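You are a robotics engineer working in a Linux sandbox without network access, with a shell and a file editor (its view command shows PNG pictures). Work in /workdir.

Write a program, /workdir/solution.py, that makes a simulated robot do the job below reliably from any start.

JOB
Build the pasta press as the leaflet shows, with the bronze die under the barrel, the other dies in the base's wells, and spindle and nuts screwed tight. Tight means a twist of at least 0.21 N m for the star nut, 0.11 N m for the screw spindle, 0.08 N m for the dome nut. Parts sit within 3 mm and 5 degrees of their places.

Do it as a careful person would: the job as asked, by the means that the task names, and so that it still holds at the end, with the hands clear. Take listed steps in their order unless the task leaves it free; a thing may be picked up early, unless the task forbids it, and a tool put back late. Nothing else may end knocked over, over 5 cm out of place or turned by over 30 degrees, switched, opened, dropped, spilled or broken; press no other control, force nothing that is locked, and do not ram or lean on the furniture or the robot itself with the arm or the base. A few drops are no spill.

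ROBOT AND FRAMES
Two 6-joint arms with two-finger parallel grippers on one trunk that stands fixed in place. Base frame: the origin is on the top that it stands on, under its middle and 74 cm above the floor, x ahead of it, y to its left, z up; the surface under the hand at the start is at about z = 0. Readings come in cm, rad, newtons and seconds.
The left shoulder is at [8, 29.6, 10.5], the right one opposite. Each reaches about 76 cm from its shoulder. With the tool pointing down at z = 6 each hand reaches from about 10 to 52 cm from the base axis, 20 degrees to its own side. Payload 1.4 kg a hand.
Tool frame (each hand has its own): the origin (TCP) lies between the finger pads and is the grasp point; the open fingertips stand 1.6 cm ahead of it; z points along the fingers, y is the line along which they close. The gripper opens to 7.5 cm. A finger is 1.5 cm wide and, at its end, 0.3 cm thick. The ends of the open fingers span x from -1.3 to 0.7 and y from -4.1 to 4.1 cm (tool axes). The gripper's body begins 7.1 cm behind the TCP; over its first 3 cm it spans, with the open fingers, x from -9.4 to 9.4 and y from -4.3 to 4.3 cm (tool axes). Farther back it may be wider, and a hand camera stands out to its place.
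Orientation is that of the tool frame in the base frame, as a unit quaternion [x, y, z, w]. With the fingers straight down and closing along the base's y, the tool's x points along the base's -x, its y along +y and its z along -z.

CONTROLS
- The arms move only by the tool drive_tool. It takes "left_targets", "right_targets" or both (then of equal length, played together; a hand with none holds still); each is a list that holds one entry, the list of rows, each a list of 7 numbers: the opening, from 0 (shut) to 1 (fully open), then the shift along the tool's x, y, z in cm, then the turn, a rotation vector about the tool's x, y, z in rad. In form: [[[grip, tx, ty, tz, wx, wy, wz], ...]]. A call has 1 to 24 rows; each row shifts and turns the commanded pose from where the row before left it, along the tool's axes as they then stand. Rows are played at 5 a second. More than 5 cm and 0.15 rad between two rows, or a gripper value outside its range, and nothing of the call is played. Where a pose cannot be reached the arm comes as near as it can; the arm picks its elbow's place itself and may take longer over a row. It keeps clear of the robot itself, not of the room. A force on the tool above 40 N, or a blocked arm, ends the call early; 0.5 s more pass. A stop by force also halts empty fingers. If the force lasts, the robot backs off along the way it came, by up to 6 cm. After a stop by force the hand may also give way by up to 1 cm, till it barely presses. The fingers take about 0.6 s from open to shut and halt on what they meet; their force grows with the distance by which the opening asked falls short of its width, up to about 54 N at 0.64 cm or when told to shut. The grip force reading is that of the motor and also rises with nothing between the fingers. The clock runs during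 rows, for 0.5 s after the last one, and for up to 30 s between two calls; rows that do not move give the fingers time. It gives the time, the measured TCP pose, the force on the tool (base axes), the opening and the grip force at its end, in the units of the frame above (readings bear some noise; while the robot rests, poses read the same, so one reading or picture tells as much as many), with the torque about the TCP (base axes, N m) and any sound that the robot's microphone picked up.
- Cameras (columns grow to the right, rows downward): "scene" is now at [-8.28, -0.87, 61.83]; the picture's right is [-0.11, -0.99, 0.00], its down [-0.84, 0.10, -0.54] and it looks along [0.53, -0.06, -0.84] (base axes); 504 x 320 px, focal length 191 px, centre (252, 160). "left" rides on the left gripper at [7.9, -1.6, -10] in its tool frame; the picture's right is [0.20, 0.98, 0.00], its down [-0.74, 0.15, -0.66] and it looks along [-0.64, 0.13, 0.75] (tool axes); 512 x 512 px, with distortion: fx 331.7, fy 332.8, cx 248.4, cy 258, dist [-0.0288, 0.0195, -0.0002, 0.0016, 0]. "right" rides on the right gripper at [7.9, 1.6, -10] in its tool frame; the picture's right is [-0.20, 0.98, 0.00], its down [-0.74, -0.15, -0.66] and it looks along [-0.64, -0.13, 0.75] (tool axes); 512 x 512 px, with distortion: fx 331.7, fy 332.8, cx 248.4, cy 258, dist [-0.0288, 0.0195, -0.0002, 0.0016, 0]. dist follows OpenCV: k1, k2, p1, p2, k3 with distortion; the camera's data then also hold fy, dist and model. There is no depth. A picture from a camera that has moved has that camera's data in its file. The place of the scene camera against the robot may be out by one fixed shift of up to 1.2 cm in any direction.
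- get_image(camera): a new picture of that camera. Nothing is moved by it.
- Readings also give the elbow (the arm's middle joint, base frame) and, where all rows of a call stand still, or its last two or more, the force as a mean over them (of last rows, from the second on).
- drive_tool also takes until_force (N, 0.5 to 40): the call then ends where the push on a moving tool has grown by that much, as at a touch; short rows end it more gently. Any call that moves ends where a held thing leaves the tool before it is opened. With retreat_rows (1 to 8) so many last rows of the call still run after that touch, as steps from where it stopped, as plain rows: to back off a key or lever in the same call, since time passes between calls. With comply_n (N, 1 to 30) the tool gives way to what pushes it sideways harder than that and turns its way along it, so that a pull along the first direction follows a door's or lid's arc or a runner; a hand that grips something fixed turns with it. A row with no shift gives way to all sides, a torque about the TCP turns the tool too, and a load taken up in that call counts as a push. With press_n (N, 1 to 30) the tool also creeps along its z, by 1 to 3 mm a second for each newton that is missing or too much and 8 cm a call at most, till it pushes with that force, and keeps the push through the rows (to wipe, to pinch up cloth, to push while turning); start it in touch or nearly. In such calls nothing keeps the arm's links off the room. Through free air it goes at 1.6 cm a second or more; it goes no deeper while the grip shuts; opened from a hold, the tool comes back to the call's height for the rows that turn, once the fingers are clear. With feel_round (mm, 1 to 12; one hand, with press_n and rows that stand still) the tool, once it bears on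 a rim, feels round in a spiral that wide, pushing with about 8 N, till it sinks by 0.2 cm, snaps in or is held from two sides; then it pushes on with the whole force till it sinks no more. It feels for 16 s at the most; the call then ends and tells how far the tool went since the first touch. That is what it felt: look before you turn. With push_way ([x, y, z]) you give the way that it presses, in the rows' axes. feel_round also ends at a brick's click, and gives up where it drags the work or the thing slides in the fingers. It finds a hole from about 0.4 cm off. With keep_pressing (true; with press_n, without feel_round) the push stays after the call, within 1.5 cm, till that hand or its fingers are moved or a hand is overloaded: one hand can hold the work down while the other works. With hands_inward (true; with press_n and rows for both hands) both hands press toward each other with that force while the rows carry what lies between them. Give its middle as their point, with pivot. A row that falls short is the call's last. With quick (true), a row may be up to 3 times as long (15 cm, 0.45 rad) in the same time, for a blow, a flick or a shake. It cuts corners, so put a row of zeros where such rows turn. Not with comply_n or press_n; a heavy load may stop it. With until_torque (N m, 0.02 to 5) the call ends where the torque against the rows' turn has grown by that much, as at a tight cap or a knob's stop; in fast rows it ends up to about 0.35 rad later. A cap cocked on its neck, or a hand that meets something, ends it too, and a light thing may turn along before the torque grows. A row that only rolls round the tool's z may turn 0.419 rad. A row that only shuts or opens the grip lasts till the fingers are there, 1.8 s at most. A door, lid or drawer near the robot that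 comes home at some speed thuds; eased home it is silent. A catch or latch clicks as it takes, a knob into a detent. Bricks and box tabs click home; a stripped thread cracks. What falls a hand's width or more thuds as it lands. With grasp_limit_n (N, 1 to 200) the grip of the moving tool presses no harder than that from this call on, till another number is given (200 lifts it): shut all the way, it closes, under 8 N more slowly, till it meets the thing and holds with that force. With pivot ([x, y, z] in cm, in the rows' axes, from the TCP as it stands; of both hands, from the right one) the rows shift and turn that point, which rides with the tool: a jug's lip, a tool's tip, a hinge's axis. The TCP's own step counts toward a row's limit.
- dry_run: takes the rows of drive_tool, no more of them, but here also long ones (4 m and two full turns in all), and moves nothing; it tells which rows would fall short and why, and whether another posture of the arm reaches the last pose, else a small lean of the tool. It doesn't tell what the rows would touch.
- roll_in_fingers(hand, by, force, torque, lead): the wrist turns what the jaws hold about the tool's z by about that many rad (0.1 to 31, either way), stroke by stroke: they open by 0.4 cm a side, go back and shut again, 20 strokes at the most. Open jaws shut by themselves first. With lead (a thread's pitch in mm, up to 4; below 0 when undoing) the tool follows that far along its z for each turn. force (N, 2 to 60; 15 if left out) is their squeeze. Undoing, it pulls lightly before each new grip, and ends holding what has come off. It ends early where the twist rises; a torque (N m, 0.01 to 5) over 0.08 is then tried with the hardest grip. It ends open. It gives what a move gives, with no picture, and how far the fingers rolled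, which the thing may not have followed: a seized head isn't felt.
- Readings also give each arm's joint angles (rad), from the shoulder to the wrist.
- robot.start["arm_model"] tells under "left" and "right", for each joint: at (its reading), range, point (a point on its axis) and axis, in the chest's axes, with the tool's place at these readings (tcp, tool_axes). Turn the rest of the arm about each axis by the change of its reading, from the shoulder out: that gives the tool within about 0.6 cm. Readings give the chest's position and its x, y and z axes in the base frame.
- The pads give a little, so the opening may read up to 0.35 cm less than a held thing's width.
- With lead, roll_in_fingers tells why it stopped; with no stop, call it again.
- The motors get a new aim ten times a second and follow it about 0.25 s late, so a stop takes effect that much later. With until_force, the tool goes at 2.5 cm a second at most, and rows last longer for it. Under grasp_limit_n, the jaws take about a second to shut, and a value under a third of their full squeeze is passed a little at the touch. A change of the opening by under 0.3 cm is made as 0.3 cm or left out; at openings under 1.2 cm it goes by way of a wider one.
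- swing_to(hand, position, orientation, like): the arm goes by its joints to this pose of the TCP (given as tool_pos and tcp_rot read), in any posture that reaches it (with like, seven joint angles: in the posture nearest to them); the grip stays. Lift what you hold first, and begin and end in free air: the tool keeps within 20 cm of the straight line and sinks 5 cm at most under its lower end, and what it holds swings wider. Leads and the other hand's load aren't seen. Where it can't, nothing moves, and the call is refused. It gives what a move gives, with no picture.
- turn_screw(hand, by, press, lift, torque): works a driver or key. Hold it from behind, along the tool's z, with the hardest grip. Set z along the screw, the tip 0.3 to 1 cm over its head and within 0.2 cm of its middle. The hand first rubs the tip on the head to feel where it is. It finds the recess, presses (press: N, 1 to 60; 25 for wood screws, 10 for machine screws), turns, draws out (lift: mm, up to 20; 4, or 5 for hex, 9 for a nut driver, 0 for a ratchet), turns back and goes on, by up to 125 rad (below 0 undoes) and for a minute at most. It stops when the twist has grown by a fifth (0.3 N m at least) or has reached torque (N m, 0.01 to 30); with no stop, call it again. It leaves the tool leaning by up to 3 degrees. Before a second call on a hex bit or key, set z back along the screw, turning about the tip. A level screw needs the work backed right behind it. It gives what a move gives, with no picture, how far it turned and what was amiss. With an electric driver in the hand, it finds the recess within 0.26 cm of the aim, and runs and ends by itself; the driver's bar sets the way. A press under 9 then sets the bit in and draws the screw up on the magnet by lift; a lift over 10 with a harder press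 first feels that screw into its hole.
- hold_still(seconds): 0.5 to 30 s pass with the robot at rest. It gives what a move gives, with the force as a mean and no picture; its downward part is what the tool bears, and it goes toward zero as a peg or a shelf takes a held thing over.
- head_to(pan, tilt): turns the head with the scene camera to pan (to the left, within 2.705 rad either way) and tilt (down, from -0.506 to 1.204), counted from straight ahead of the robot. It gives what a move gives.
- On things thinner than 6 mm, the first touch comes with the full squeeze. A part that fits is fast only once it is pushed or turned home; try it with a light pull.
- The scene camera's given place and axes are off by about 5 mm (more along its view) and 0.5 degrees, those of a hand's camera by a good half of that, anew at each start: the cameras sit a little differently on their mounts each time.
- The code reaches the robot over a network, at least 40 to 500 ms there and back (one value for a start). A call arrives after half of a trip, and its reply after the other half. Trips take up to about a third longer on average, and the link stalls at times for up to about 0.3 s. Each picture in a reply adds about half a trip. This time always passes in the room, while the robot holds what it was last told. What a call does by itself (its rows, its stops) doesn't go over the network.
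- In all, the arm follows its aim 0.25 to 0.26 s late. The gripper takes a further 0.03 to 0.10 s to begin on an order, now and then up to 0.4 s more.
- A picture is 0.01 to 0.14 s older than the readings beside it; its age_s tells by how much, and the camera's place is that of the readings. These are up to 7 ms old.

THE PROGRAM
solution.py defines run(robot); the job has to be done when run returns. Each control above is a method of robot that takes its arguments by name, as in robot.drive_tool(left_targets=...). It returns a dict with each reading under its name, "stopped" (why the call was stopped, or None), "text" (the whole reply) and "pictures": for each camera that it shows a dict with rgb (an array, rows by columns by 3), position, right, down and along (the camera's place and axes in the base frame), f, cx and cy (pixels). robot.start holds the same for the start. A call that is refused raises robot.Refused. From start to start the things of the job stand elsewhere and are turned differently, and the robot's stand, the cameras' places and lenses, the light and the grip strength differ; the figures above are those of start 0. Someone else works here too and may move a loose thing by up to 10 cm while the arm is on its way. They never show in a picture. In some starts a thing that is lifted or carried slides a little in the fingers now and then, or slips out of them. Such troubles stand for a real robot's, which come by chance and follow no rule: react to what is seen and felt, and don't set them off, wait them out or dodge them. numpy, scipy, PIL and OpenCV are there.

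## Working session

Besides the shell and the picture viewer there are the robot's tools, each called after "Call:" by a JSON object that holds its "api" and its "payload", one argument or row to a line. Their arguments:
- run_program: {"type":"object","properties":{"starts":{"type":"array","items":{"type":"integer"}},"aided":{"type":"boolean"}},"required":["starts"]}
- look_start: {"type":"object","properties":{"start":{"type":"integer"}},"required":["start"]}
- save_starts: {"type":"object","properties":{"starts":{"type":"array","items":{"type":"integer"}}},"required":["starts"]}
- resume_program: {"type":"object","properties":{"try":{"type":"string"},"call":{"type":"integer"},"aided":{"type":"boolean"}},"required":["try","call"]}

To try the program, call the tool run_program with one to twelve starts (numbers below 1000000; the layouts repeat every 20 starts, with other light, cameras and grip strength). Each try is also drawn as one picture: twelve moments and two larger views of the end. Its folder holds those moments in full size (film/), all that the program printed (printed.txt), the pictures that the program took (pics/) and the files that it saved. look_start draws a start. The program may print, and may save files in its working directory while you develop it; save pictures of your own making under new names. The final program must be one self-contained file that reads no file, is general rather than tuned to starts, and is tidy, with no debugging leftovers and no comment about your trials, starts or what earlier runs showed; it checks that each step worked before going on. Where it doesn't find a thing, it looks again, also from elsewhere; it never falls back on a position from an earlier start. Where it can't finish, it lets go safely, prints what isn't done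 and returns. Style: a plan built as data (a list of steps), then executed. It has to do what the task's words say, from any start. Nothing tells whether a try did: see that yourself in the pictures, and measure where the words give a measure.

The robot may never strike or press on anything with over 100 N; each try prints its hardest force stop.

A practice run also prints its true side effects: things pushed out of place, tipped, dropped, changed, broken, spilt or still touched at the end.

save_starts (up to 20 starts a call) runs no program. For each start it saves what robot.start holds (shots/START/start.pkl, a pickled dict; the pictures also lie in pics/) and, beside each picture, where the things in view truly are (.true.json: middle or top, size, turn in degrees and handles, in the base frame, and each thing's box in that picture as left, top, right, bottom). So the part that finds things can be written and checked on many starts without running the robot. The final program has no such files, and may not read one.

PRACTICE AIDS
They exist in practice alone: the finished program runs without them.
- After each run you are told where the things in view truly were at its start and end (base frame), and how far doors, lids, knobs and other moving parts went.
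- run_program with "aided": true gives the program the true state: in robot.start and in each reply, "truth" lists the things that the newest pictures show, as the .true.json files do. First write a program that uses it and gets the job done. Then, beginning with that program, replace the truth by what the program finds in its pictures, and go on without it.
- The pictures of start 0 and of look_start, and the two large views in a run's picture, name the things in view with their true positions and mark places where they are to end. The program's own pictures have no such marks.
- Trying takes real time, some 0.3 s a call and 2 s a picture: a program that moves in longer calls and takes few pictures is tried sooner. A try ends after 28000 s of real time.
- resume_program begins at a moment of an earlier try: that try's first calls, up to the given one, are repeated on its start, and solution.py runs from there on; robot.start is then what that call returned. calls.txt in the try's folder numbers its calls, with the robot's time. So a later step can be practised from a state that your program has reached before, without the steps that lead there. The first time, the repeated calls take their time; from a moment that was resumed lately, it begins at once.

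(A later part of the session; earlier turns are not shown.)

```bash
cd /workdir; cat tmp/ev.txt | cut -c1-900; for r in 157 149; do echo == $r; grep -v "approach\|option\|sight\|look" runs/029_start$r/log.txt | cut -c1-220 | tail -32; done
```

```text
1 sim 912 (gripped 0) calls 374 pics 124 cpu 72 ['0: the left arm the held thing left the tool', '2: the left arm the held thing left the tool', '3: staged 0.6', '4: the left arm the held thing left the tool', 's', 's', 's', 's', 's', 's', 's', 's', 's', 's', 's', 's', '4: the die plate is missing', 's', 's', 's', 's', 's', 's', 's', 's', 's', 's', 's', 's', '4: the die plate is missing', 's', 's', 's', 's', 's', 's', 's', 's', 's', 's', 's', 's', '4: the die plate is missing', 's', 's', 's', 's', 's', 's', 's', 's', 's', 's', 's', 's', '4: the die plate is missing', 's', 's', 's', 's', 's', 's', 's', 's', 's', 's', 's', 's', '4: the die plate is missing', 'Stopped, as the die plate failed 6 times. Not done: die plate, bronze '] {(4, 'left', 'base'): -0.2} []
4 sim 910 (gripped 0) calls 475 pics 157 cpu 65 ['0: the left arm the held thing left the tool', '2: the left arm the held thing left the tool', '3: staged 0.4', '4: the left arm the held thing left the tool', '5:  5.3', '6: the left arm the held thing left the tool', '8: the left arm the held thing left the tool', '10: the right arm the held thing left the tool', '11: the left arm the held thing left the tool', '12: no hand can bring the washer to its place', '12: no hand can bring the washer to its place', '12: no hand can bring the washer to its place', '12: no hand can bring the washer to its place', '12: no hand can bring the washer to its place', '12: no hand can bring the washer to its place', 'Stopped, as the washer failed 6 times. Not done: washer, star nut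, sta'] {} []
12 sim 904 (gripped 0) calls 385 pics 129 cpu 103 ['s', '0: the right arm the held thing left the tool', '2: the left arm the held thing left the tool', '2: staged 0.5', '3: staged 0.8', '4: the left arm the held thing left the tool', 's', 's', 's', 's', 's', 's', 's', 's', 's', 's', 's', 's', '4: the die plate is missing', 's', 's', 's', 's', 's', 's', 's', 's', 's', 's', 's', 's', '4: the die plate is missing', 's', 's', 's', 's', 's', 's', 's', 's', 's', 's', 's', 's', '4: the die plate is missing', 's', 's', 's', 's', 's', 's', 's', 's', 's', 's', 's', 's', '4: the die plate is missing', 's', 's', 's', 's', 's', 's', 's', 's', 's', 's', 's', 's', '4: the die plate is missing', 'Stopped, as the die plate failed 6 times. Not done: die plate, bronze '] {} []
5 sim 1275 (gripped 88) calls 622 pics 193 cpu 79 ['0: the white die is not where it should be', '2: the rack is not where it should be', '4: the die plate is not where it should be', '5:  5.2', '5: the base is not where it should be', '5:  5.0', '7: the piston is not where it should be', '9: the base is not where it should be', '10: the crosshead is not where it should be', '13: the star nut is not where it should be', 'r120', 'l114', '15: the base is not where it should be', '15: the left arm cannot reach that far', '15: the left arm cannot reach that far', '15: the left arm cannot reach that far', '15: the left arm cannot reach that far', '15: the left arm cannot reach that far', 'Stopped, as the spindle failed 6 times. Not done: spindle, wheel, dome'] {(5, 'left', 'base'): -2.5, (9, 'left', 'base'): -0.5} [np.float64(0.36), np.float64(0.35)]
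7 sim 1859 (gripped 205) calls 900 pics 238 cpu 79 ['0: the white die is not where it should be', '0: no watcher', '2: the short pillar is not where it should be', 's', '4: the die plate is not where it should be', '5:  4.9', '5: the base is not where it should be', '5:  5.3', '7: the piston is not where it should be', '9: the base is not where it should be', '10: the crosshead is not where it should be', '13: the star nut is not where it should be', 'l108', 'l108', '15: the spindle is not where it should be', 's', 's', '15:  4.2', 'l108', '17: the dome nut is not where it should be', 'l96'] {(5, 'left', 'base'): -1.0, (9, 'left', 'base'): -0.9, (15, 'left', 'star nut'): -0.3} [np.float64(0.36), np.float64(0.36), np.float64(0.43), np.float64(0.35)]
14 sim 1816 (gripped 203) calls 879 pics 237 cpu 85 ['0: the white die is not where it should be', '2: the short pillar is not where it should be', 's', '4: the die plate is not where it should be', '5:  4.9', '5: the base is not where it should be', '5:  5.3', '7: the piston is not where it should be', '9: the base is not where it should be', '10: the crosshead is not where it should be', '13: the star nut is not where it should be', 'r120', 'l120', '15: the spindle is not where it should be', 'l108', '17: the dome nut is not where it should be', 'r114'] {(2, 'left', 'spindle'): -0.4, (5, 'left', 'base'): -0.4} [np.float64(0.39), np.float64(0.36), np.float64(0.36), np.float64(0.35)]
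0 sim 1650 (gripped 206) calls 806 pics 205 cpu 63 ['5:  4.8', 'r114', 'r114', 'r114', 'r108'] {} [np.float64(0.38), np.float64(0.38), np.float64(0.32), np.float64(0.52)]
2 sim 1675 (gripped 204) calls 821 pics 211 cpu 61 ['5:  5.1', 'l108', '14: staged 1.8', 'l114', 'l114', 'l108'] {} [np.float64(0.38), np.float64(0.37), np.float64(0.33), np.float64(0.52)]
8 sim 1718 (gripped 202) calls 858 pics 219 cpu 80 ['s', 's', '3: staged 0.3', '5:  4.9', '10: staged 2.0', 'l108', 'l108', 'l102', 'l102'] {} [np.float64(0.37), np.float64(0.39), np.float64(0.37), np.float64(0.33)]
10 sim 1695 (gripped 200) calls 835 pics 215 cpu 64 ['3: staged 0.3', '5:  5.3', 'l108', 'l120', 'l108', '16: staged 0.0', 'l108'] {} [np.float64(0.36), np.float64(0.36), np.float64(0.33), np.float64(0.35)]
11 sim 1618 (gripped 203) calls 802 pics 206 cpu 75 ['5:  4.9', 'r108', 'r120', 'r114', 'r108'] {} [np.float64(0.36), np.float64(0.38), np.float64(0.32), np.float64(0.52)]
13 sim 1741 (gripped 203) calls 855 pics 217 cpu 71 ['s', '3: staged 0.3', '5:  5.0', 'l108', '14: staged 1.6', 'l114', 'l114', 'l108'] {} [np.float64(0.37), np.float64(0.35), np.float64(0.33), np.float64(0.52)]
15 sim 1697 (gripped 205) calls 828 pics 215 cpu 70 ['3: staged 0.4', '5:  4.9', 'l108', '14: staged 0.9', 'l114', 'l114', 'l114'] {} [np.float64(0.37), np.float64(0.39), np.float64(0.35), np.float64(0.52)]
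16 sim 1674 (gripped 200) calls 826 pics 211 cpu 64 ['3: staged 0.4', '5:  4.9', 'l108', 'l120', 'l108', 'l108'] {} [np.float64(0.36), np.float64(0.37), np.float64(0.32), np.float64(0.35)]
18 sim 1705 (gripped 204) calls 836 pics 214 cpu 75 ['s', '5:  4.9', 'l108', '14: staged 1.0', 'l108', 'l114', 'l102'] {} [np.float64(0.36), np.float64(0.4), np.float64(0.36), np.float64(0.52)]
19 sim 1646 (gripped 203) calls 816 pics 210 cpu 61 ['3: staged 0.5', '5:  5.0', 'r120', 'l120', 'l114', 'l108'] {} [np.float64(0.36), np.float64(0.32), np.float64(0.38), np.float64(0.52)]
== 157
  84  228.1 grasp left 0.45 40 False
  86  240.4    travel left [1.0 1.3 -0.3 mm -0.2 -0.1 0.1 deg]
  89  243.4 TROUBLE the left arm fell short
  89  243.4 SAVED 4 real 602 cpu 58
  92  255.4    travel right [0.4 1.3 -1.1 mm -0.2 -0.0 0.1 deg]
  94  263.9    travel left [-0.5 -0.1 -0.0 mm 0.0 -0.2 0.1 deg]
  95  263.9 forget star nut
  95  263.9 search ['star nut'] [16.46 45.17  1.  ]
  96  270.5    travel left [-1.0 -0.4 -0.4 mm -0.1 -0.3 -0.4 deg]
  97  270.5 found star nut 0.80 [16.25 45.39] 0.78
  97  270.5 grasp left 0.89 45 False
  99  281.4    travel left [-0.7 0.9 -0.8 mm -0.2 0.3 -0.0 deg]
 102  284.2 TROUBLE the left arm fell short
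 102  284.2 SAVED 4 real 676 cpu 69
 106  295.1    travel left [1.5 -0.7 0.0 mm -0.0 0.4 -1.1 deg]
 107  295.1 forget star nut
 107  295.1 search ['star nut'] [16.24 45.4   1.  ]
 108  302.1    travel left [0.2 -0.1 -1.1 mm 0.1 -0.2 0.7 deg]
 109  302.1 found star nut 0.91 [16.14 45.28] 1.83
 109  302.1 grasp left 1.35 40 False
 111  313.8    travel left [2.0 0.9 -0.1 mm -0.2 -0.1 0.0 deg]
 114  316.8 TROUBLE the left arm fell short
 114  316.8 SAVED 4 real 735 cpu 75
 118  329.6    travel left [-0.3 -0.4 -1.1 mm 0.0 0.0 0.3 deg]
 119  329.6 forget star nut
 119  329.6 search ['star nut'] [16.12 45.3   1.  ]
 120  337.3    travel left [-0.3 -0.3 -0.4 mm 0.0 -0.1 -1.0 deg]
 121  337.3 found star nut 0.90 [16.19 45.26] -1.30
 121  337.3 grasp left 1.81 45 False
 123  350.6    travel left [1.0 -0.4 0.6 mm -0.2 0.3 -0.0 deg]
 126  353.5 TROUBLE the left arm fell short
 126  353.5 SAVED 4 real 801 cpu 83
== 149
   6   15.9 found steel die 0.98 [30.15 56.1 ] 0.98
   6   15.9 found bronze die 0.98 [31.82  0.07] 0.01
   6   15.9 found white die 0.93 [24.18 -8.65] -0.26
   6   15.9 found dome nut 0.93 [ 17.4  -30.36] -0.87
   7   43.4    travel left [-1.2 -2.1 1.1 mm 0.2 -0.4 -0.6 deg]
   9   50.3    travel left [-0.0 0.8 -0.9 mm -0.2 -0.2 0.4 deg]
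  12   61.4    travel left [-0.6 0.4 -0.9 mm 0.3 -0.3 0.2 deg]
  15   70.2    travel left [1.7 4.5 -0.1 mm -1.2 0.6 0.0 deg]
  16   76.2    travel right [0.2 -1.0 0.5 mm -0.1 -0.1 -0.3 deg]
  18   83.0    travel right [-0.6 0.1 -0.2 mm -0.1 0.1 -0.5 deg]
  21   91.8    travel right [-0.2 0.0 -0.0 mm -0.3 -0.1 0.2 deg]
  22   91.8 search ['star nut', 'star nut'] [ 6. 48.  0.]
  23   97.0    travel left [-1.2 0.3 -1.5 mm -0.2 -0.4 0.1 deg]
  24   97.0 found star nut 0.90 [ 7.56 45.16] 0.61
  24   97.0 search ['star nut'] [22. 72.  0.]
  25  102.5    travel left [-0.1 2.4 0.6 mm -0.1 -0.2 0.8 deg]
  26  102.5 search ['star nut'] [42. 28.  0.]
  28  114.7    travel left [-0.4 0.4 -0.4 mm -0.2 -0.2 -0.3 deg]
  29  114.7 search ['star nut'] [ 34. -18.   0.]
  30  120.5    travel right [0.4 0.0 0.6 mm -0.2 -0.0 -0.7 deg]
  31  120.5 search ['star nut'] [ 10. -46.   0.]
  33  129.2    travel right [0.3 -0.5 -0.4 mm -0.0 -0.0 0.9 deg]
  34  129.2 search ['star nut'] [-2.  8.  0.]
  36  141.5    travel left [-0.1 1.2 0.1 mm -0.1 0.0 0.6 deg]
  37  141.5 search ['star nut'] [42. 48.  0.]
  39  152.5    travel left [-0.0 -0.5 0.3 mm 0.1 -0.0 -0.2 deg]
  40  152.5 search ['star nut'] [36.  8.  0.]
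  42  161.8    travel left [0.7 0.3 -1.5 mm 0.1 0.0 1.3 deg]
  43  161.8 search ['star nut'] [14. 34.  0.]
  46  179.7    travel right [0.5 1.2 0.1 mm -0.2 0.1 -0.3 deg]
  47  179.7 search ['star nut'] [-2. 38.  0.]
  49  192.2    travel left [-1.3 1.4 -1.0 mm -0.4 -0.3 -0.4 deg]
```

```bash
cd /workdir; for r in 143 166; do echo == $r; grep -v "approach\|travel\|option\|sight\|look\|found" runs/029_start$r/log.txt | cut -c1-150 | sed 's/  */ /g'; done | head -330
```

```text
== 143
 22 91.0 SAVED 0 real 185 cpu 34
 22 91.0 STEP 0 white die
 22 91.0 grasp right 1.53 30 False
 29 104.7 gripped 4.59 off [0.3 0.3 -0.3 mm 0.1 -0.1 0.1 deg]
 35 121.2 slack white die 0.74 205 0.74 204 False
 35 121.2 slack white die 0.74 205 0.74 201 False
 40 129.8 miss [-1.1 0.1 0.8 mm 0.2 0.1 0.2 deg] sd [0.4 0.4 0.3 mm 0.3 0.3 0.9 deg]
 45 138.0 miss [-0.1 1.7 -0.2 mm 0.3 -0.1 0.2 deg] sd [0.4 0.4 0.3 mm 0.2 0.2 0.9 deg]
 48 141.4 miss [-0.3 0.3 0.5 mm 0.1 -0.1 -0.2 deg] sd [0.3 0.3 0.2 mm 0.2 0.2 0.9 deg]
 49 143.6 in -0.02
 51 143.6 seen [-0.1 0.1 -0.3 mm 0.0 -0.3 -0.2 deg]
 51 143.6 down [-0.1 0.1 -0.3 mm 0.0 -0.3 -0.2 deg]
 55 147.5 check [0.02 0.01 0. ]
 55 147.5 TRUE white die [-7.54 3.58 1.8 ] tilt 0 wanted [-7.4 3.6 1.8]
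 55 147.5 SAVED 1 real 336 cpu 42
 55 147.5 STEP 1 steel die
 55 147.5 grasp left 1.53 30 False
 63 162.7 gripped 4.62 off [0.4 -0.0 -0.1 mm 0.2 0.1 0.0 deg]
 66 174.8 blocked
 77 208.6 miss [-0.8 1.2 -0.5 mm 0.2 0.3 0.0 deg] sd [0.3 0.3 0.2 mm 0.2 0.2 0.9 deg]
 81 214.5 miss [0.2 0.4 1.6 mm 0.1 0.0 0.5 deg] sd [0.3 0.3 0.2 mm 0.2 0.2 0.9 deg]
 82 217.3 in -0.07
 84 217.3 seen [-0.5 0.7 -0.6 mm 0.2 -0.0 0.6 deg]
 84 217.3 down [-0.5 0.7 -0.6 mm 0.2 -0.0 0.6 deg]
 88 221.5 check [0.06 0. 0. ]
 88 221.5 TRUE steel die [-7.46 -3.52 1.8 ] tilt 0 wanted [-7.4 -3.6 1.8]
 88 221.5 SAVED 2 real 524 cpu 56
 88 221.5 STEP 2 short pillar
 88 221.5 grasp left 0.80 62 False
 97 243.4 gripped 1.88 off [0.8 -0.3 -0.8 mm -0.1 -0.1 -0.0 deg]
 106 261.2 miss [-0.4 0.3 -0.6 mm -0.2 0.5 0.1 deg] sd [0.4 0.5 0.3 mm 0.4 0.4 0.9 deg]
 107 264.4 in 0.04
 109 264.4 seen [-0.8 -0.4 -0.3 mm -0.4 0.4 0.2 deg]
 112 276.2 down [0.9 0.3 0.6 mm 0.7 -0.9 0.4 deg]
 116 280.6 check [ 0.03 -0.05 0. ]
 116 280.6 TRUE short pillar [-0.11 -6.25 1.8 ] tilt 0 wanted [ 0. -6.2 1.8]
 116 280.6 SAVED 3 real 673 cpu 62
 116 280.6 STEP 3 short pillar
 116 280.6 grasp left 2.24 58 False
 124 299.8 gripped 1.85 off [-1.4 0.2 0.6 mm 0.0 -0.2 -0.1 deg]
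 133 318.4 miss [-0.3 0.4 0.8 mm 0.2 -0.0 0.2 deg] sd [0.4 0.4 0.4 mm 0.3 0.4 0.9 deg]
 134 321.2 in -0.07
 136 321.2 seen [0.2 0.1 -0.5 mm 0.0 -0.3 0.2 deg]
 139 332.4 down [2.2 -0.4 0.7 mm 0.1 -0.8 0.3 deg]
 143 337.6 check [0.04 0. 0. ]
 143 337.6 TRUE short pillar [0.01 6.15 1.8 ] tilt 0 wanted [0. 6.2 1.8]
 143 337.6 SAVED 4 real 814 cpu 68
 143 337.6 STEP 4 die plate
 143 337.6 grasp left 0.08 45 False
 153 363.5 gripped 1.55 off [-1.2 0.6 0.1 mm -0.2 -0.1 -0.1 deg]
 163 384.6 miss [-1.5 1.4 -2.2 mm 0.2 0.4 0.5 deg] sd [0.4 0.3 0.3 mm 0.2 0.2 0.2 deg]
 168 393.1 miss [0.0 0.8 -1.4 mm 0.0 -0.0 0.4 deg] sd [0.3 0.3 0.3 mm 0.1 0.2 0.2 deg]
 169 396.2 in 0.08
 171 396.2 seen [0.0 0.4 0.2 mm -0.4 -0.0 0.6 deg]
 173 404.9 down [0.8 -0.0 0.7 mm -0.2 -0.5 -0.1 deg]
 177 408.3 check [0.07 0.04 0. ]
 177 408.3 TRUE die plate [-0. -0.05 7.3 ] tilt 0 wanted [0. 0. 7.3]
 177 408.3 SAVED 5 real 994 cpu 75
 177 408.3 STEP 5 bronze die
 177 408.3 grasp left 5.01 20 False
 187 438.1 gripped 4.64 off [1.1 0.3 0.8 mm -0.0 0.1 -0.1 deg]
 198 463.1 miss [1.1 1.2 0.4 mm 0.2 -0.0 0.3 deg] sd [0.3 0.2 0.2 mm 0.2 0.3 0.9 deg]
 201 466.8 miss [0.2 0.1 -0.2 mm 0.2 0.1 0.1 deg] sd [0.2 0.2 0.2 mm 0.2 0.2 0.9 deg]
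 202 469.4 in 0.08
 204 469.4 seen [0.2 0.5 0.1 mm 0.5 0.1 0.1 deg]
 204 469.4 down [0.2 0.5 0.1 mm 0.5 0.1 0.1 deg]
 208 475.9 check [0.05 0.05 0. ]
 208 475.9 TRUE bronze die [0. 0.05 8.2 ] tilt 0 wanted [ 0.08 -0.02 8.18]
 208 475.9 SAVED 6 real 1152 cpu 88
 208 475.9 STEP 6 barrel
 208 475.9 grasp right 1.03 20 False
 216 492.1 gripped 5.65 off [-0.1 0.4 0.9 mm -0.0 -0.3 -0.1 deg]
 229 522.1 miss [-1.7 -1.8 -4.8 mm -0.4 0.7 -0.4 deg] sd [0.2 0.2 0.2 mm 0.2 0.2 0.9 deg]
 234 530.5 miss [-0.8 -0.5 0.9 mm -0.2 0.1 -0.4 deg] sd [0.2 0.2 0.2 mm 0.1 0.2 0.9 deg]
 239 539.0 miss [0.0 -1.0 -1.2 mm -0.1 0.3 -0.4 deg] sd [0.2 0.2 0.2 mm 0.1 0.1 0.9 deg]
 240 541.9 in 0.27
 241 547.0 wiggled 0.17
 243 547.0 seen [0.5 0.0 2.1 mm -0.0 -0.5 -0.1 deg]
 244 549.1 down [1.0 -0.4 0.4 mm -0.2 -0.4 0.2 deg]
 245 550.4 truth barrel [30.6 7.9 12.3] -> [30.6 7.9 11.8] tilt 0
 248 553.8 check [0.04 0.02 0.01]
 248 553.8 TRUE barrel [0. 0.05 8.7 ] tilt 0 wanted [0. 0. 8.7]
 248 553.8 SAVED 7 real 1362 cpu 94
 248 553.8 STEP 7 piston
 248 553.8 grasp left 1.60 40 False
 260 584.9 gripped 1.67 off [0.3 -0.5 1.8 mm 0.1 -0.1 -0.1 deg]
 271 608.2 miss [0.3 1.1 -1.1 mm 0.6 -0.0 -0.1 deg] sd [0.3 0.2 0.2 mm 0.2 0.2 0.9 deg]
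 275 614.0 miss [-0.1 -0.1 0.3 mm 0.1 0.1 0.1 deg] sd [0.2 0.2 0.2 mm 0.2 0.2 0.9 deg]
 276 617.0 in 0.01
 278 617.0 seen [-0.5 -0.4 -0.6 mm 0.3 0.3 0.3 deg]
 280 621.5 down [0.2 0.3 -0.2 mm -0.0 -0.0 0.3 deg]
 284 625.6 check [ 0.03 -0.01 0. ]
 284 625.6 TRUE piston [0. 0.05 9.6 ] tilt 0 wanted [0.04 0.02 9.55]
 284 625.6 SAVED 8 real 1526 cpu 100
 284 625.6 STEP 8 long pillar
 284 625.6 grasp left 0.43 55 False
 294 645.9 gripped 1.88 off [1.5 0.2 1.5 mm 0.1 0.1 -0.1 deg]
 308 677.9 slack long pillar 0.74 149 0.85 150 True
 308 677.9 slack long pillar 0.74 149 0.84 150 False
 308 677.9 miss [1.1 -1.2 -1.3 mm 0.5 -2.2 -0.1 deg] sd [0.4 0.5 0.4 mm 0.3 0.4 1.0 deg]
 311 681.5 miss [-0.4 0.0 -0.0 mm -0.1 0.2 0.2 deg] sd [0.4 0.5 0.3 mm 0.3 0.3 1.0 deg]
 312 684.4 in -0.06
 314 684.4 seen [0.1 0.1 -1.0 mm 0.2 -0.1 0.2 deg]
 315 689.2 STOPPED stopped in row 14 (left hand): the force on the tool changed by as much as was asked; the commanded pose now lies on the row's lin
 315 689.2 TROUBLE the left arm stopped in row 14 (left hand): the force on the tool changed by as much as was asked; the commanded pose now lies on 
 315 689.2 SAVED 8 real 1706 cpu 104
 333 729.5 miss [-8.5 8.5 -8.7 mm 2.5 2.5 0.3 deg] sd [0.4 0.9 0.4 mm 0.3 0.3 1.0 deg]
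 338 737.7 miss [7.9 -11.0 10.2 mm -2.9 -2.1 -0.7 deg] sd [0.4 0.7 0.4 mm 0.2 0.2 1.0 deg]
 343 746.0 miss [0.7 -0.6 0.0 mm -0.4 -0.0 0.1 deg] sd [0.3 0.7 0.3 mm 0.2 0.2 1.0 deg]
 344 748.9 in 0.07
 346 748.9 seen [-0.5 0.0 1.3 mm -0.3 0.4 0.3 deg]
 348 757.0 down [0.8 0.6 0.3 mm 0.4 -0.2 0.1 deg]
 352 761.3 check [ 0.05 -0.04 0. ]
 352 761.3 TRUE long pillar [-0.01 -6.25 8.7 ] tilt 0 wanted [ 0. -6.2 8.7]
 352 761.3 SAVED 9 real 1971 cpu 110
 352 761.3 STEP 9 long pillar
 352 761.3 grasp left 0.45 55 False
 361 780.5 gripped 1.90 off [-0.2 -0.1 0.2 mm 0.1 0.0 0.1 deg]
 370 796.4 miss [0.5 0.1 -0.4 mm 0.4 -0.1 0.1 deg] sd [0.4 0.4 0.4 mm 0.3 0.3 0.9 deg]
 371 799.2 in 0.05
 373 799.2 seen [-0.2 0.7 0.3 mm 0.3 -0.1 0.2 deg]
 375 806.9 down [0.6 -1.4 -0.3 mm -0.5 -0.0 0.3 deg]
 379 810.8 check [ 0.05 -0.02 0. ]
 379 810.8 TRUE long pillar [0.01 6.15 8.7 ] tilt 0 wanted [0. 6.2 8.7]
 379 810.8 SAVED 10 real 2108 cpu 113
 379 810.8 STEP 10 crosshead
 379 810.8 grasp left 0.81 35 False
 386 824.1 gripped 3.91 off [1.1 0.2 -0.5 mm -0.1 0.3 0.2 deg]
 398 852.2 miss [-0.2 2.3 -2.4 mm 0.6 0.2 0.4 deg] sd [0.2 0.3 0.3 mm 0.2 0.2 0.2 deg]
 401 855.6 miss [0.3 0.5 -1.7 mm 0.5 0.2 0.0 deg] sd [0.2 0.3 0.2 mm 0.1 0.2 0.2 deg]
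 402 858.4 in 0.06
 404 858.4 seen [0.1 0.3 0.5 mm 0.3 0.1 0.1 deg]
 406 862.6 down [0.6 -1.0 2.4 mm -0.7 -1.0 -0.0 deg]
 410 866.1 check [0.03 0.01 0. ]
 410 866.1 TRUE crosshead [ 0. 0.05 18.2 ] tilt 0 wanted [ 0. 0. 18.2]
 410 866.1 SAVED 11 real 2276 cpu 118
 410 866.1 STEP 11 washer
 410 866.1 grasp left 2.51 35 False
 419 883.5 gripped 2.27 off [-0.2 -0.6 0.8 mm 0.4 -0.1 0.3 deg]
 429 905.6 miss [0.3 0.4 0.3 mm -0.1 0.4 0.1 deg] sd [0.9 0.8 0.6 mm 0.5 0.5 0.9 deg]
 430 908.8 in -0.01
 432 908.8 seen [0.2 -0.1 -0.5 mm -0.1 0.5 0.1 deg]
 433 910.9 down [0.1 -0.2 0.3 mm 0.2 0.0 0.1 deg]
 434 912.1 truth washer [30.6 1.7 20.9] -> [30.6 1.7 20. ] tilt 0
 437 914.0 check [ 0.01 -0.06 0. ]
 437 914.0 TRUE washer [-0.11 -6.15 19.8 ] tilt 0 wanted [ 0. -6.2 19.8]
 437 914.0 SAVED 12 real 2420 cpu 123
 437 914.0 STEP 12 washer
 437 914.0 grasp left 2.50 35 False
 445 929.2 gripped 2.27 off [-0.6 -0.5 -0.8 mm 0.0 -0.0 -0.0 deg]
 455 949.8 miss [-0.1 0.5 0.2 mm 0.0 -0.1 0.3 deg] sd [1.1 0.5 0.6 mm 0.5 0.5 0.9 deg]
 456 953.5 in -0.04
 458 953.5 seen [0.8 0.4 -0.7 mm 0.0 0.6 0.3 deg]
 459 956.3 down [0.9 0.3 0.1 mm -0.1 -0.1 0.3 deg]
 460 957.5 truth washer [30.6 14.1 20.8] -> [30.5 14.1 20. ] tilt 0
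 463 959.4 check [0.03 0.01 0. ]
 463 959.4 TRUE washer [ 0.01 6.25 19.8 ] tilt 0 wanted [ 0. 6.2 19.8]
 463 959.4 SAVED 13 real 2563 cpu 130
 463 959.4 STEP 13 star nut
 463 959.4 grasp left 1.12 40 False
 472 978.5 gripped 2.78 off [-0.8 -0.5 1.5 mm 0.2 -0.1 -0.0 deg]
 483 1005.6 miss [-0.5 0.4 -1.3 mm 0.7 -0.1 0.3 deg] sd [0.3 0.2 0.2 mm 0.3 0.3 0.5 deg]
 484 1009.5 in 0.22
 486 1009.5 seen [-0.1 -0.3 2.2 mm 0.6 0.3 0.4 deg]
 487 1011.7 down [-0.5 -0.8 0.3 mm -0.3 -0.3 -0.5 deg]
 491 1017.2 started [0.02 0.69 0. ]
 491 1017.2 stroke right 50.00 120.27
 498 1037.1 turned 0 False 118.09 0.68 0.18
 501 1044.5 turned 1 False 118.79 0.64 0.14
 504 1052.0 turned 2 False 119.45 0.60 0.16
 507 1059.8 turned 3 False 118.62 0.56 0.12
 510 1068.2 turned 4 False 119.04 0.52 0.16
 513 1076.1 turned 5 False 118.95 0.47 0.09
 517 1084.2 turned 6 False 119.83 0.43 0.14
 520 1092.1 turned 7 False 119.06 0.39 0.14
 523 1099.9 turned 8 False 118.85 0.35 0.09
 526 1107.3 turned 9 False 119.58 0.31 0.13
 529 1114.7 turned 10 False 118.86 0.27 0.14
 532 1122.1 turned 11 False 118.82 0.23 0.12
 536 1130.6 truth star nut [30.7 1.7 21.9] -> [30.7 1.7 21.4] tilt 0
 536 1130.6 turned 12 False 118.74 0.18 0.10
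 539 1137.9 turned 13 False 118.31 0.14 0.09
 542 1145.9 turned 14 False 118.52 0.10 0.11
 545 1155.6 turned 15 False 120.42 0.06 0.12
 548 1165.9 turned 16 False 120.41 0.02 0.12
 551 1176.5 turned 17 False 119.94 -0.02 0.11
 555 1188.1 turned 18 False 120.16 -0.06 0.12
 558 1197.8 turned 19 False 120.26 -0.11 0.11
 561 1206.2 STOPPED stopped in row 11 (right hand): the torque grew by the amount asked; the commanded pose is now the measured one
 561 1206.2 turned 20 True 51.38 -0.15 -0.18
 562 1207.2 more -0.12 0.14 0.12
 563 1208.2 more 0.22 0.46 0.12
 564 1209.2 more 0.98 0.50 0.12
 568 1213.6 check [ 0.02 -0.01 0. ] -0.17
 568 1213.6 TRUE star nut [-0.01 -6.15 20.2 ] tilt 0 wanted [ 0. -6.2 20.2]
 568 1213.6 SAVED 14 real 4407 cpu 142
 568 1213.6 STEP 14 star nut
== 166
 22 87.9 search ['star nut'] [10. 48. 0.]
 24 93.2 SAVED 0 real 199 cpu 39
 24 93.2 STEP 0 white die
 24 93.2 STEP 1 steel die
 24 93.2 STEP 2 short pillar
 24 93.2 grasp left 0.41 62 False
 32 109.4 gripped 1.91 off [0.8 -0.0 -0.2 mm -0.1 0.0 -0.2 deg]
 43 133.3 miss [-0.2 0.7 -1.5 mm -0.2 0.5 0.1 deg] sd [0.4 0.4 0.4 mm 0.3 0.4 0.9 deg]
 44 136.2 in 0.19
 46 136.2 seen [-0.3 0.0 1.3 mm -0.4 0.3 0.1 deg]
 49 148.1 down [1.0 -1.0 0.9 mm 0.1 -0.5 -0.4 deg]
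 53 152.2 check [0.01 0.01 0. ]
 53 152.2 TRUE short pillar [-0.04 -6.27 1.8 ] tilt 0 wanted [-0. -6.2 1.8]
 53 152.2 SAVED 3 real 359 cpu 45
 53 152.2 STEP 3 short pillar
 53 152.2 grasp left 1.61 60 False
 62 172.9 gripped 1.79 off [1.4 -0.5 -0.4 mm 0.1 0.1 -0.4 deg]
 73 194.4 miss [-0.2 -0.4 0.1 mm -0.1 -0.3 0.5 deg] sd [0.4 0.4 0.4 mm 0.3 0.4 0.9 deg]
 74 197.5 in -0.01
 76 197.5 seen [0.0 -0.5 -0.7 mm -0.1 -0.3 0.4 deg]
 79 208.5 down [-0.0 0.5 1.3 mm 0.5 -0.3 0.6 deg]
 83 213.5 check [0.03 0.01 0. ]
 83 213.5 TRUE short pillar [-0.02 6.14 1.8 ] tilt 0 wanted [0. 6.2 1.8]
 83 213.5 SAVED 4 real 532 cpu 51
 83 213.5 STEP 4 die plate
 83 213.5 grasp right 0.26 45 False
 91 227.7 gripped 1.60 off [-0.3 -0.3 0.1 mm 0.1 -0.3 -0.0 deg]
 103 255.8 miss [-2.7 -1.5 -5.0 mm 0.1 1.2 -0.0 deg] sd [0.4 0.5 0.4 mm 0.2 0.2 0.3 deg]
 108 264.1 miss [-0.9 -0.6 -0.5 mm 0.3 0.2 -0.1 deg] sd [0.4 0.4 0.3 mm 0.1 0.2 0.2 deg]
 111 267.2 miss [-0.1 0.3 -0.4 mm 0.2 0.0 -0.0 deg] sd [0.3 0.4 0.3 mm 0.1 0.1 0.2 deg]
 112 270.0 in 0.15
 114 270.0 seen [-0.4 -0.1 -0.3 mm 0.6 -0.0 -0.1 deg]
 116 279.3 down [0.4 0.2 1.3 mm 0.3 -0.5 -0.4 deg]
 120 282.1 check [0.02 0.05 0. ]
 120 282.1 TRUE die plate [ 0.03 -0.02 7.3 ] tilt 0 wanted [0. 0. 7.3]
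 120 282.1 SAVED 5 real 736 cpu 58
 120 282.1 STEP 5 bronze die
 120 282.1 STEP 6 barrel
 120 282.1 STEP 7 piston
 120 282.1 STEP 8 long pillar
 120 282.1 grasp left 0.20 55 False
 127 295.2 gripped 1.79 off [-0.1 0.1 -0.4 mm -0.3 -0.4 -0.1 deg]
 139 325.3 miss [-1.1 -0.4 -2.4 mm -0.3 0.1 0.1 deg] sd [0.4 0.6 0.4 mm 0.3 0.2 0.9 deg]
 142 328.8 miss [0.4 -0.6 0.3 mm -0.1 -0.2 0.2 deg] sd [0.4 0.6 0.3 mm 0.3 0.2 0.9 deg]
 143 331.8 in -0.04
 145 331.8 seen [-0.6 0.1 -2.1 mm -0.0 -0.2 0.3 deg]
 147 340.3 down [0.6 0.2 0.0 mm 0.2 -0.2 0.4 deg]
 151 343.9 check [ 0.06 -0.06 0. ]
 151 343.9 TRUE long pillar [-0.04 -6.27 8.7 ] tilt 0 wanted [ 0. -6.2 8.7]
 151 343.9 SAVED 9 real 927 cpu 66
 151 343.9 STEP 9 long pillar
 151 343.9 grasp left 0.44 55 False
 159 359.6 gripped 1.91 off [-0.5 -0.0 -0.2 mm -0.2 -0.0 -0.2 deg]
 169 379.0 miss [-0.4 1.1 1.1 mm 0.1 0.1 0.3 deg] sd [0.4 0.4 0.4 mm 0.3 0.3 0.9 deg]
 172 382.2 miss [0.5 0.3 -0.7 mm -0.0 0.1 0.4 deg] sd [0.3 0.3 0.3 mm 0.2 0.3 0.9 deg]
 173 384.9 in -0.02
 175 384.9 seen [0.0 0.9 -0.9 mm -0.0 -0.0 0.2 deg]
 177 392.8 down [1.1 -0.2 0.4 mm -0.6 -0.6 0.2 deg]
 181 396.5 check [0.07 0.01 0. ]
 181 396.5 TRUE long pillar [0.08 6.13 8.7 ] tilt 0 wanted [0. 6.2 8.7]
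 181 396.5 SAVED 10 real 1082 cpu 72
 181 396.5 STEP 10 crosshead
 181 396.5 grasp left 0.42 42 False
 182 402.1 truth crosshead [26.8 31.1 1.1] -> [21. 37.4 1.1] tilt 0
 183 402.1 slack crosshead 0.14 337 0.14 333 False
 183 402.1 forget crosshead
 183 402.1 TROUBLE the crosshead is not where it should be
 183 402.1 SAVED 10 real 1093 cpu 73
 187 415.4 grasp left 1.21 35 False
 195 430.3 gripped 3.82 off [-0.4 -0.1 -0.6 mm -0.2 -0.0 -0.3 deg]
 206 456.5 miss [0.5 -0.8 -1.5 mm -0.2 -0.3 0.2 deg] sd [0.3 0.3 0.3 mm 0.1 0.2 0.2 deg]
 207 459.4 in 0.86
 208 464.5 wiggled 0.12
 210 464.5 seen [-0.0 -0.8 1.2 mm -1.1 0.2 -0.1 deg]
 212 468.4 down [-0.2 -1.0 1.0 mm 0.3 0.6 -0.2 deg]
 216 472.4 check [ 0.05 -0.03 0. ]
 216 472.4 TRUE crosshead [-0.07 -0.01 18.2 ] tilt 0 wanted [ 0. 0. 18.2]
 216 472.4 SAVED 11 real 1281 cpu 80
 216 472.4 STEP 11 washer
 216 472.4 grasp left 2.49 35 False
 225 490.2 gripped 2.26 off [0.9 -0.7 0.1 mm 0.1 0.1 -0.1 deg]
 235 513.9 miss [-0.0 0.2 -0.2 mm -0.3 0.1 0.1 deg] sd [0.9 0.9 0.6 mm 0.5 0.5 0.9 deg]
 236 516.8 in -0.09
 238 516.8 seen [0.4 0.0 -0.7 mm -0.3 0.5 0.2 deg]
 239 518.9 down [0.5 -0.1 -1.1 mm -0.2 0.1 0.2 deg]
 240 520.1 truth washer [37.6 4.6 20.9] -> [37.6 4.6 20. ] tilt 0
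 243 521.9 check [ 0.01 -0.07 0. ]
 243 521.9 TRUE washer [-0.14 -6.26 19.8 ] tilt 0 wanted [ 0. -6.2 19.8]
 243 521.9 SAVED 12 real 1413 cpu 85
 243 521.9 STEP 12 washer
 243 521.9 grasp left 2.44 35 False
 250 535.3 gripped 2.26 off [1.3 0.7 -0.7 mm -0.3 0.2 -0.0 deg]
 259 551.0 miss [-0.2 0.2 -0.0 mm 0.2 0.0 0.0 deg] sd [1.1 0.7 0.5 mm 0.5 0.5 0.9 deg]
 260 554.0 in 0.48
 261 559.0 wiggled -0.01
 263 559.0 seen [0.6 -0.2 -0.4 mm 0.5 0.4 0.1 deg]
 264 561.3 down [0.2 0.5 0.0 mm 0.1 0.1 -0.2 deg]
 265 562.5 truth washer [36. 16.9 20.9] -> [36. 17. 20.] tilt 0
 268 564.3 check [0.04 0.02 0. ]
 268 564.3 TRUE washer [-0. 6.24 19.8 ] tilt 0 wanted [-0. 6.2 19.8]
 268 564.3 SAVED 13 real 1561 cpu 89
 268 564.3 STEP 13 star nut
 268 564.3 grasp left 0.97 35 False
 276 579.8 gripped 2.77 off [-0.6 0.4 -0.0 mm -0.2 -0.4 -0.1 deg]
 287 605.9 miss [0.3 0.5 -0.6 mm 0.6 0.3 0.1 deg] sd [0.3 0.3 0.2 mm 0.3 0.3 0.5 deg]
 288 609.0 in 0.78
 289 614.1 wiggled 0.77
 291 614.1 seen [-0.1 -1.0 7.6 mm -1.5 -0.7 0.3 deg]
 292 616.7 lifted 0.74
 297 620.0 miss [-0.0 0.7 -1.1 mm 0.2 -0.0 0.5 deg] sd [0.3 0.2 0.2 mm 0.3 0.3 0.4 deg]
 298 622.9 in 0.75
 299 627.9 wiggled 0.76
 301 627.9 seen [1.6 -3.1 7.6 mm -2.0 -0.6 0.2 deg]
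 302 630.5 lifted 0.65
 307 633.8 miss [-0.3 0.6 -1.2 mm 0.2 -0.1 0.1 deg] sd [0.3 0.2 0.2 mm 0.3 0.3 0.4 deg]
 308 636.9 in 0.74
 309 641.9 wiggled 0.76
 311 641.9 seen [1.8 -2.1 7.4 mm -1.5 -0.4 0.1 deg]
 312 644.4 lifted 0.89
 317 647.8 miss [0.1 0.4 -0.5 mm 0.5 0.3 0.1 deg] sd [0.3 0.2 0.2 mm 0.3 0.3 0.4 deg]
 318 650.8 in 0.73
 319 655.8 wiggled 0.75
 321 655.8 seen [-0.1 -0.9 7.4 mm -1.4 -0.5 -0.2 deg]
 322 658.3 lifted 0.81
 327 661.9 miss [0.4 -0.2 -0.2 mm 0.0 -0.1 -0.1 deg] sd [0.3 0.2 0.2 mm 0.3 0.3 0.4 deg]
 328 664.7 in 0.73
 329 669.7 wiggled 0.72
 331 669.7 seen [0.7 -1.9 7.5 mm -1.6 -0.4 -0.1 deg]
 332 672.2 lifted 0.75
 339 680.2 miss [0.3 0.3 0.8 mm 0.2 0.1 0.1 deg] sd [0.3 0.2 0.2 mm 0.3 0.3 0.4 deg]
 340 683.2 in 0.70
```

```bash
cd /workdir; wc -l src/*.py; cat dev/cfg.json; ls runs | tail -8
```

```text
   220 src/10_geometry.py
   114 src/20_parts.py
    45 src/25_plan.py
   291 src/30_vision.py
   108 src/40_belief.py
   383 src/50_arm.py
   404 src/60_world.py
   171 src/70_planner.py
   112 src/75_scout.py
   434 src/80_job.py
  2282 total
027_start142
027_start146
027_start153
028_start140
029_start143
029_start149
029_start157
029_start166
```

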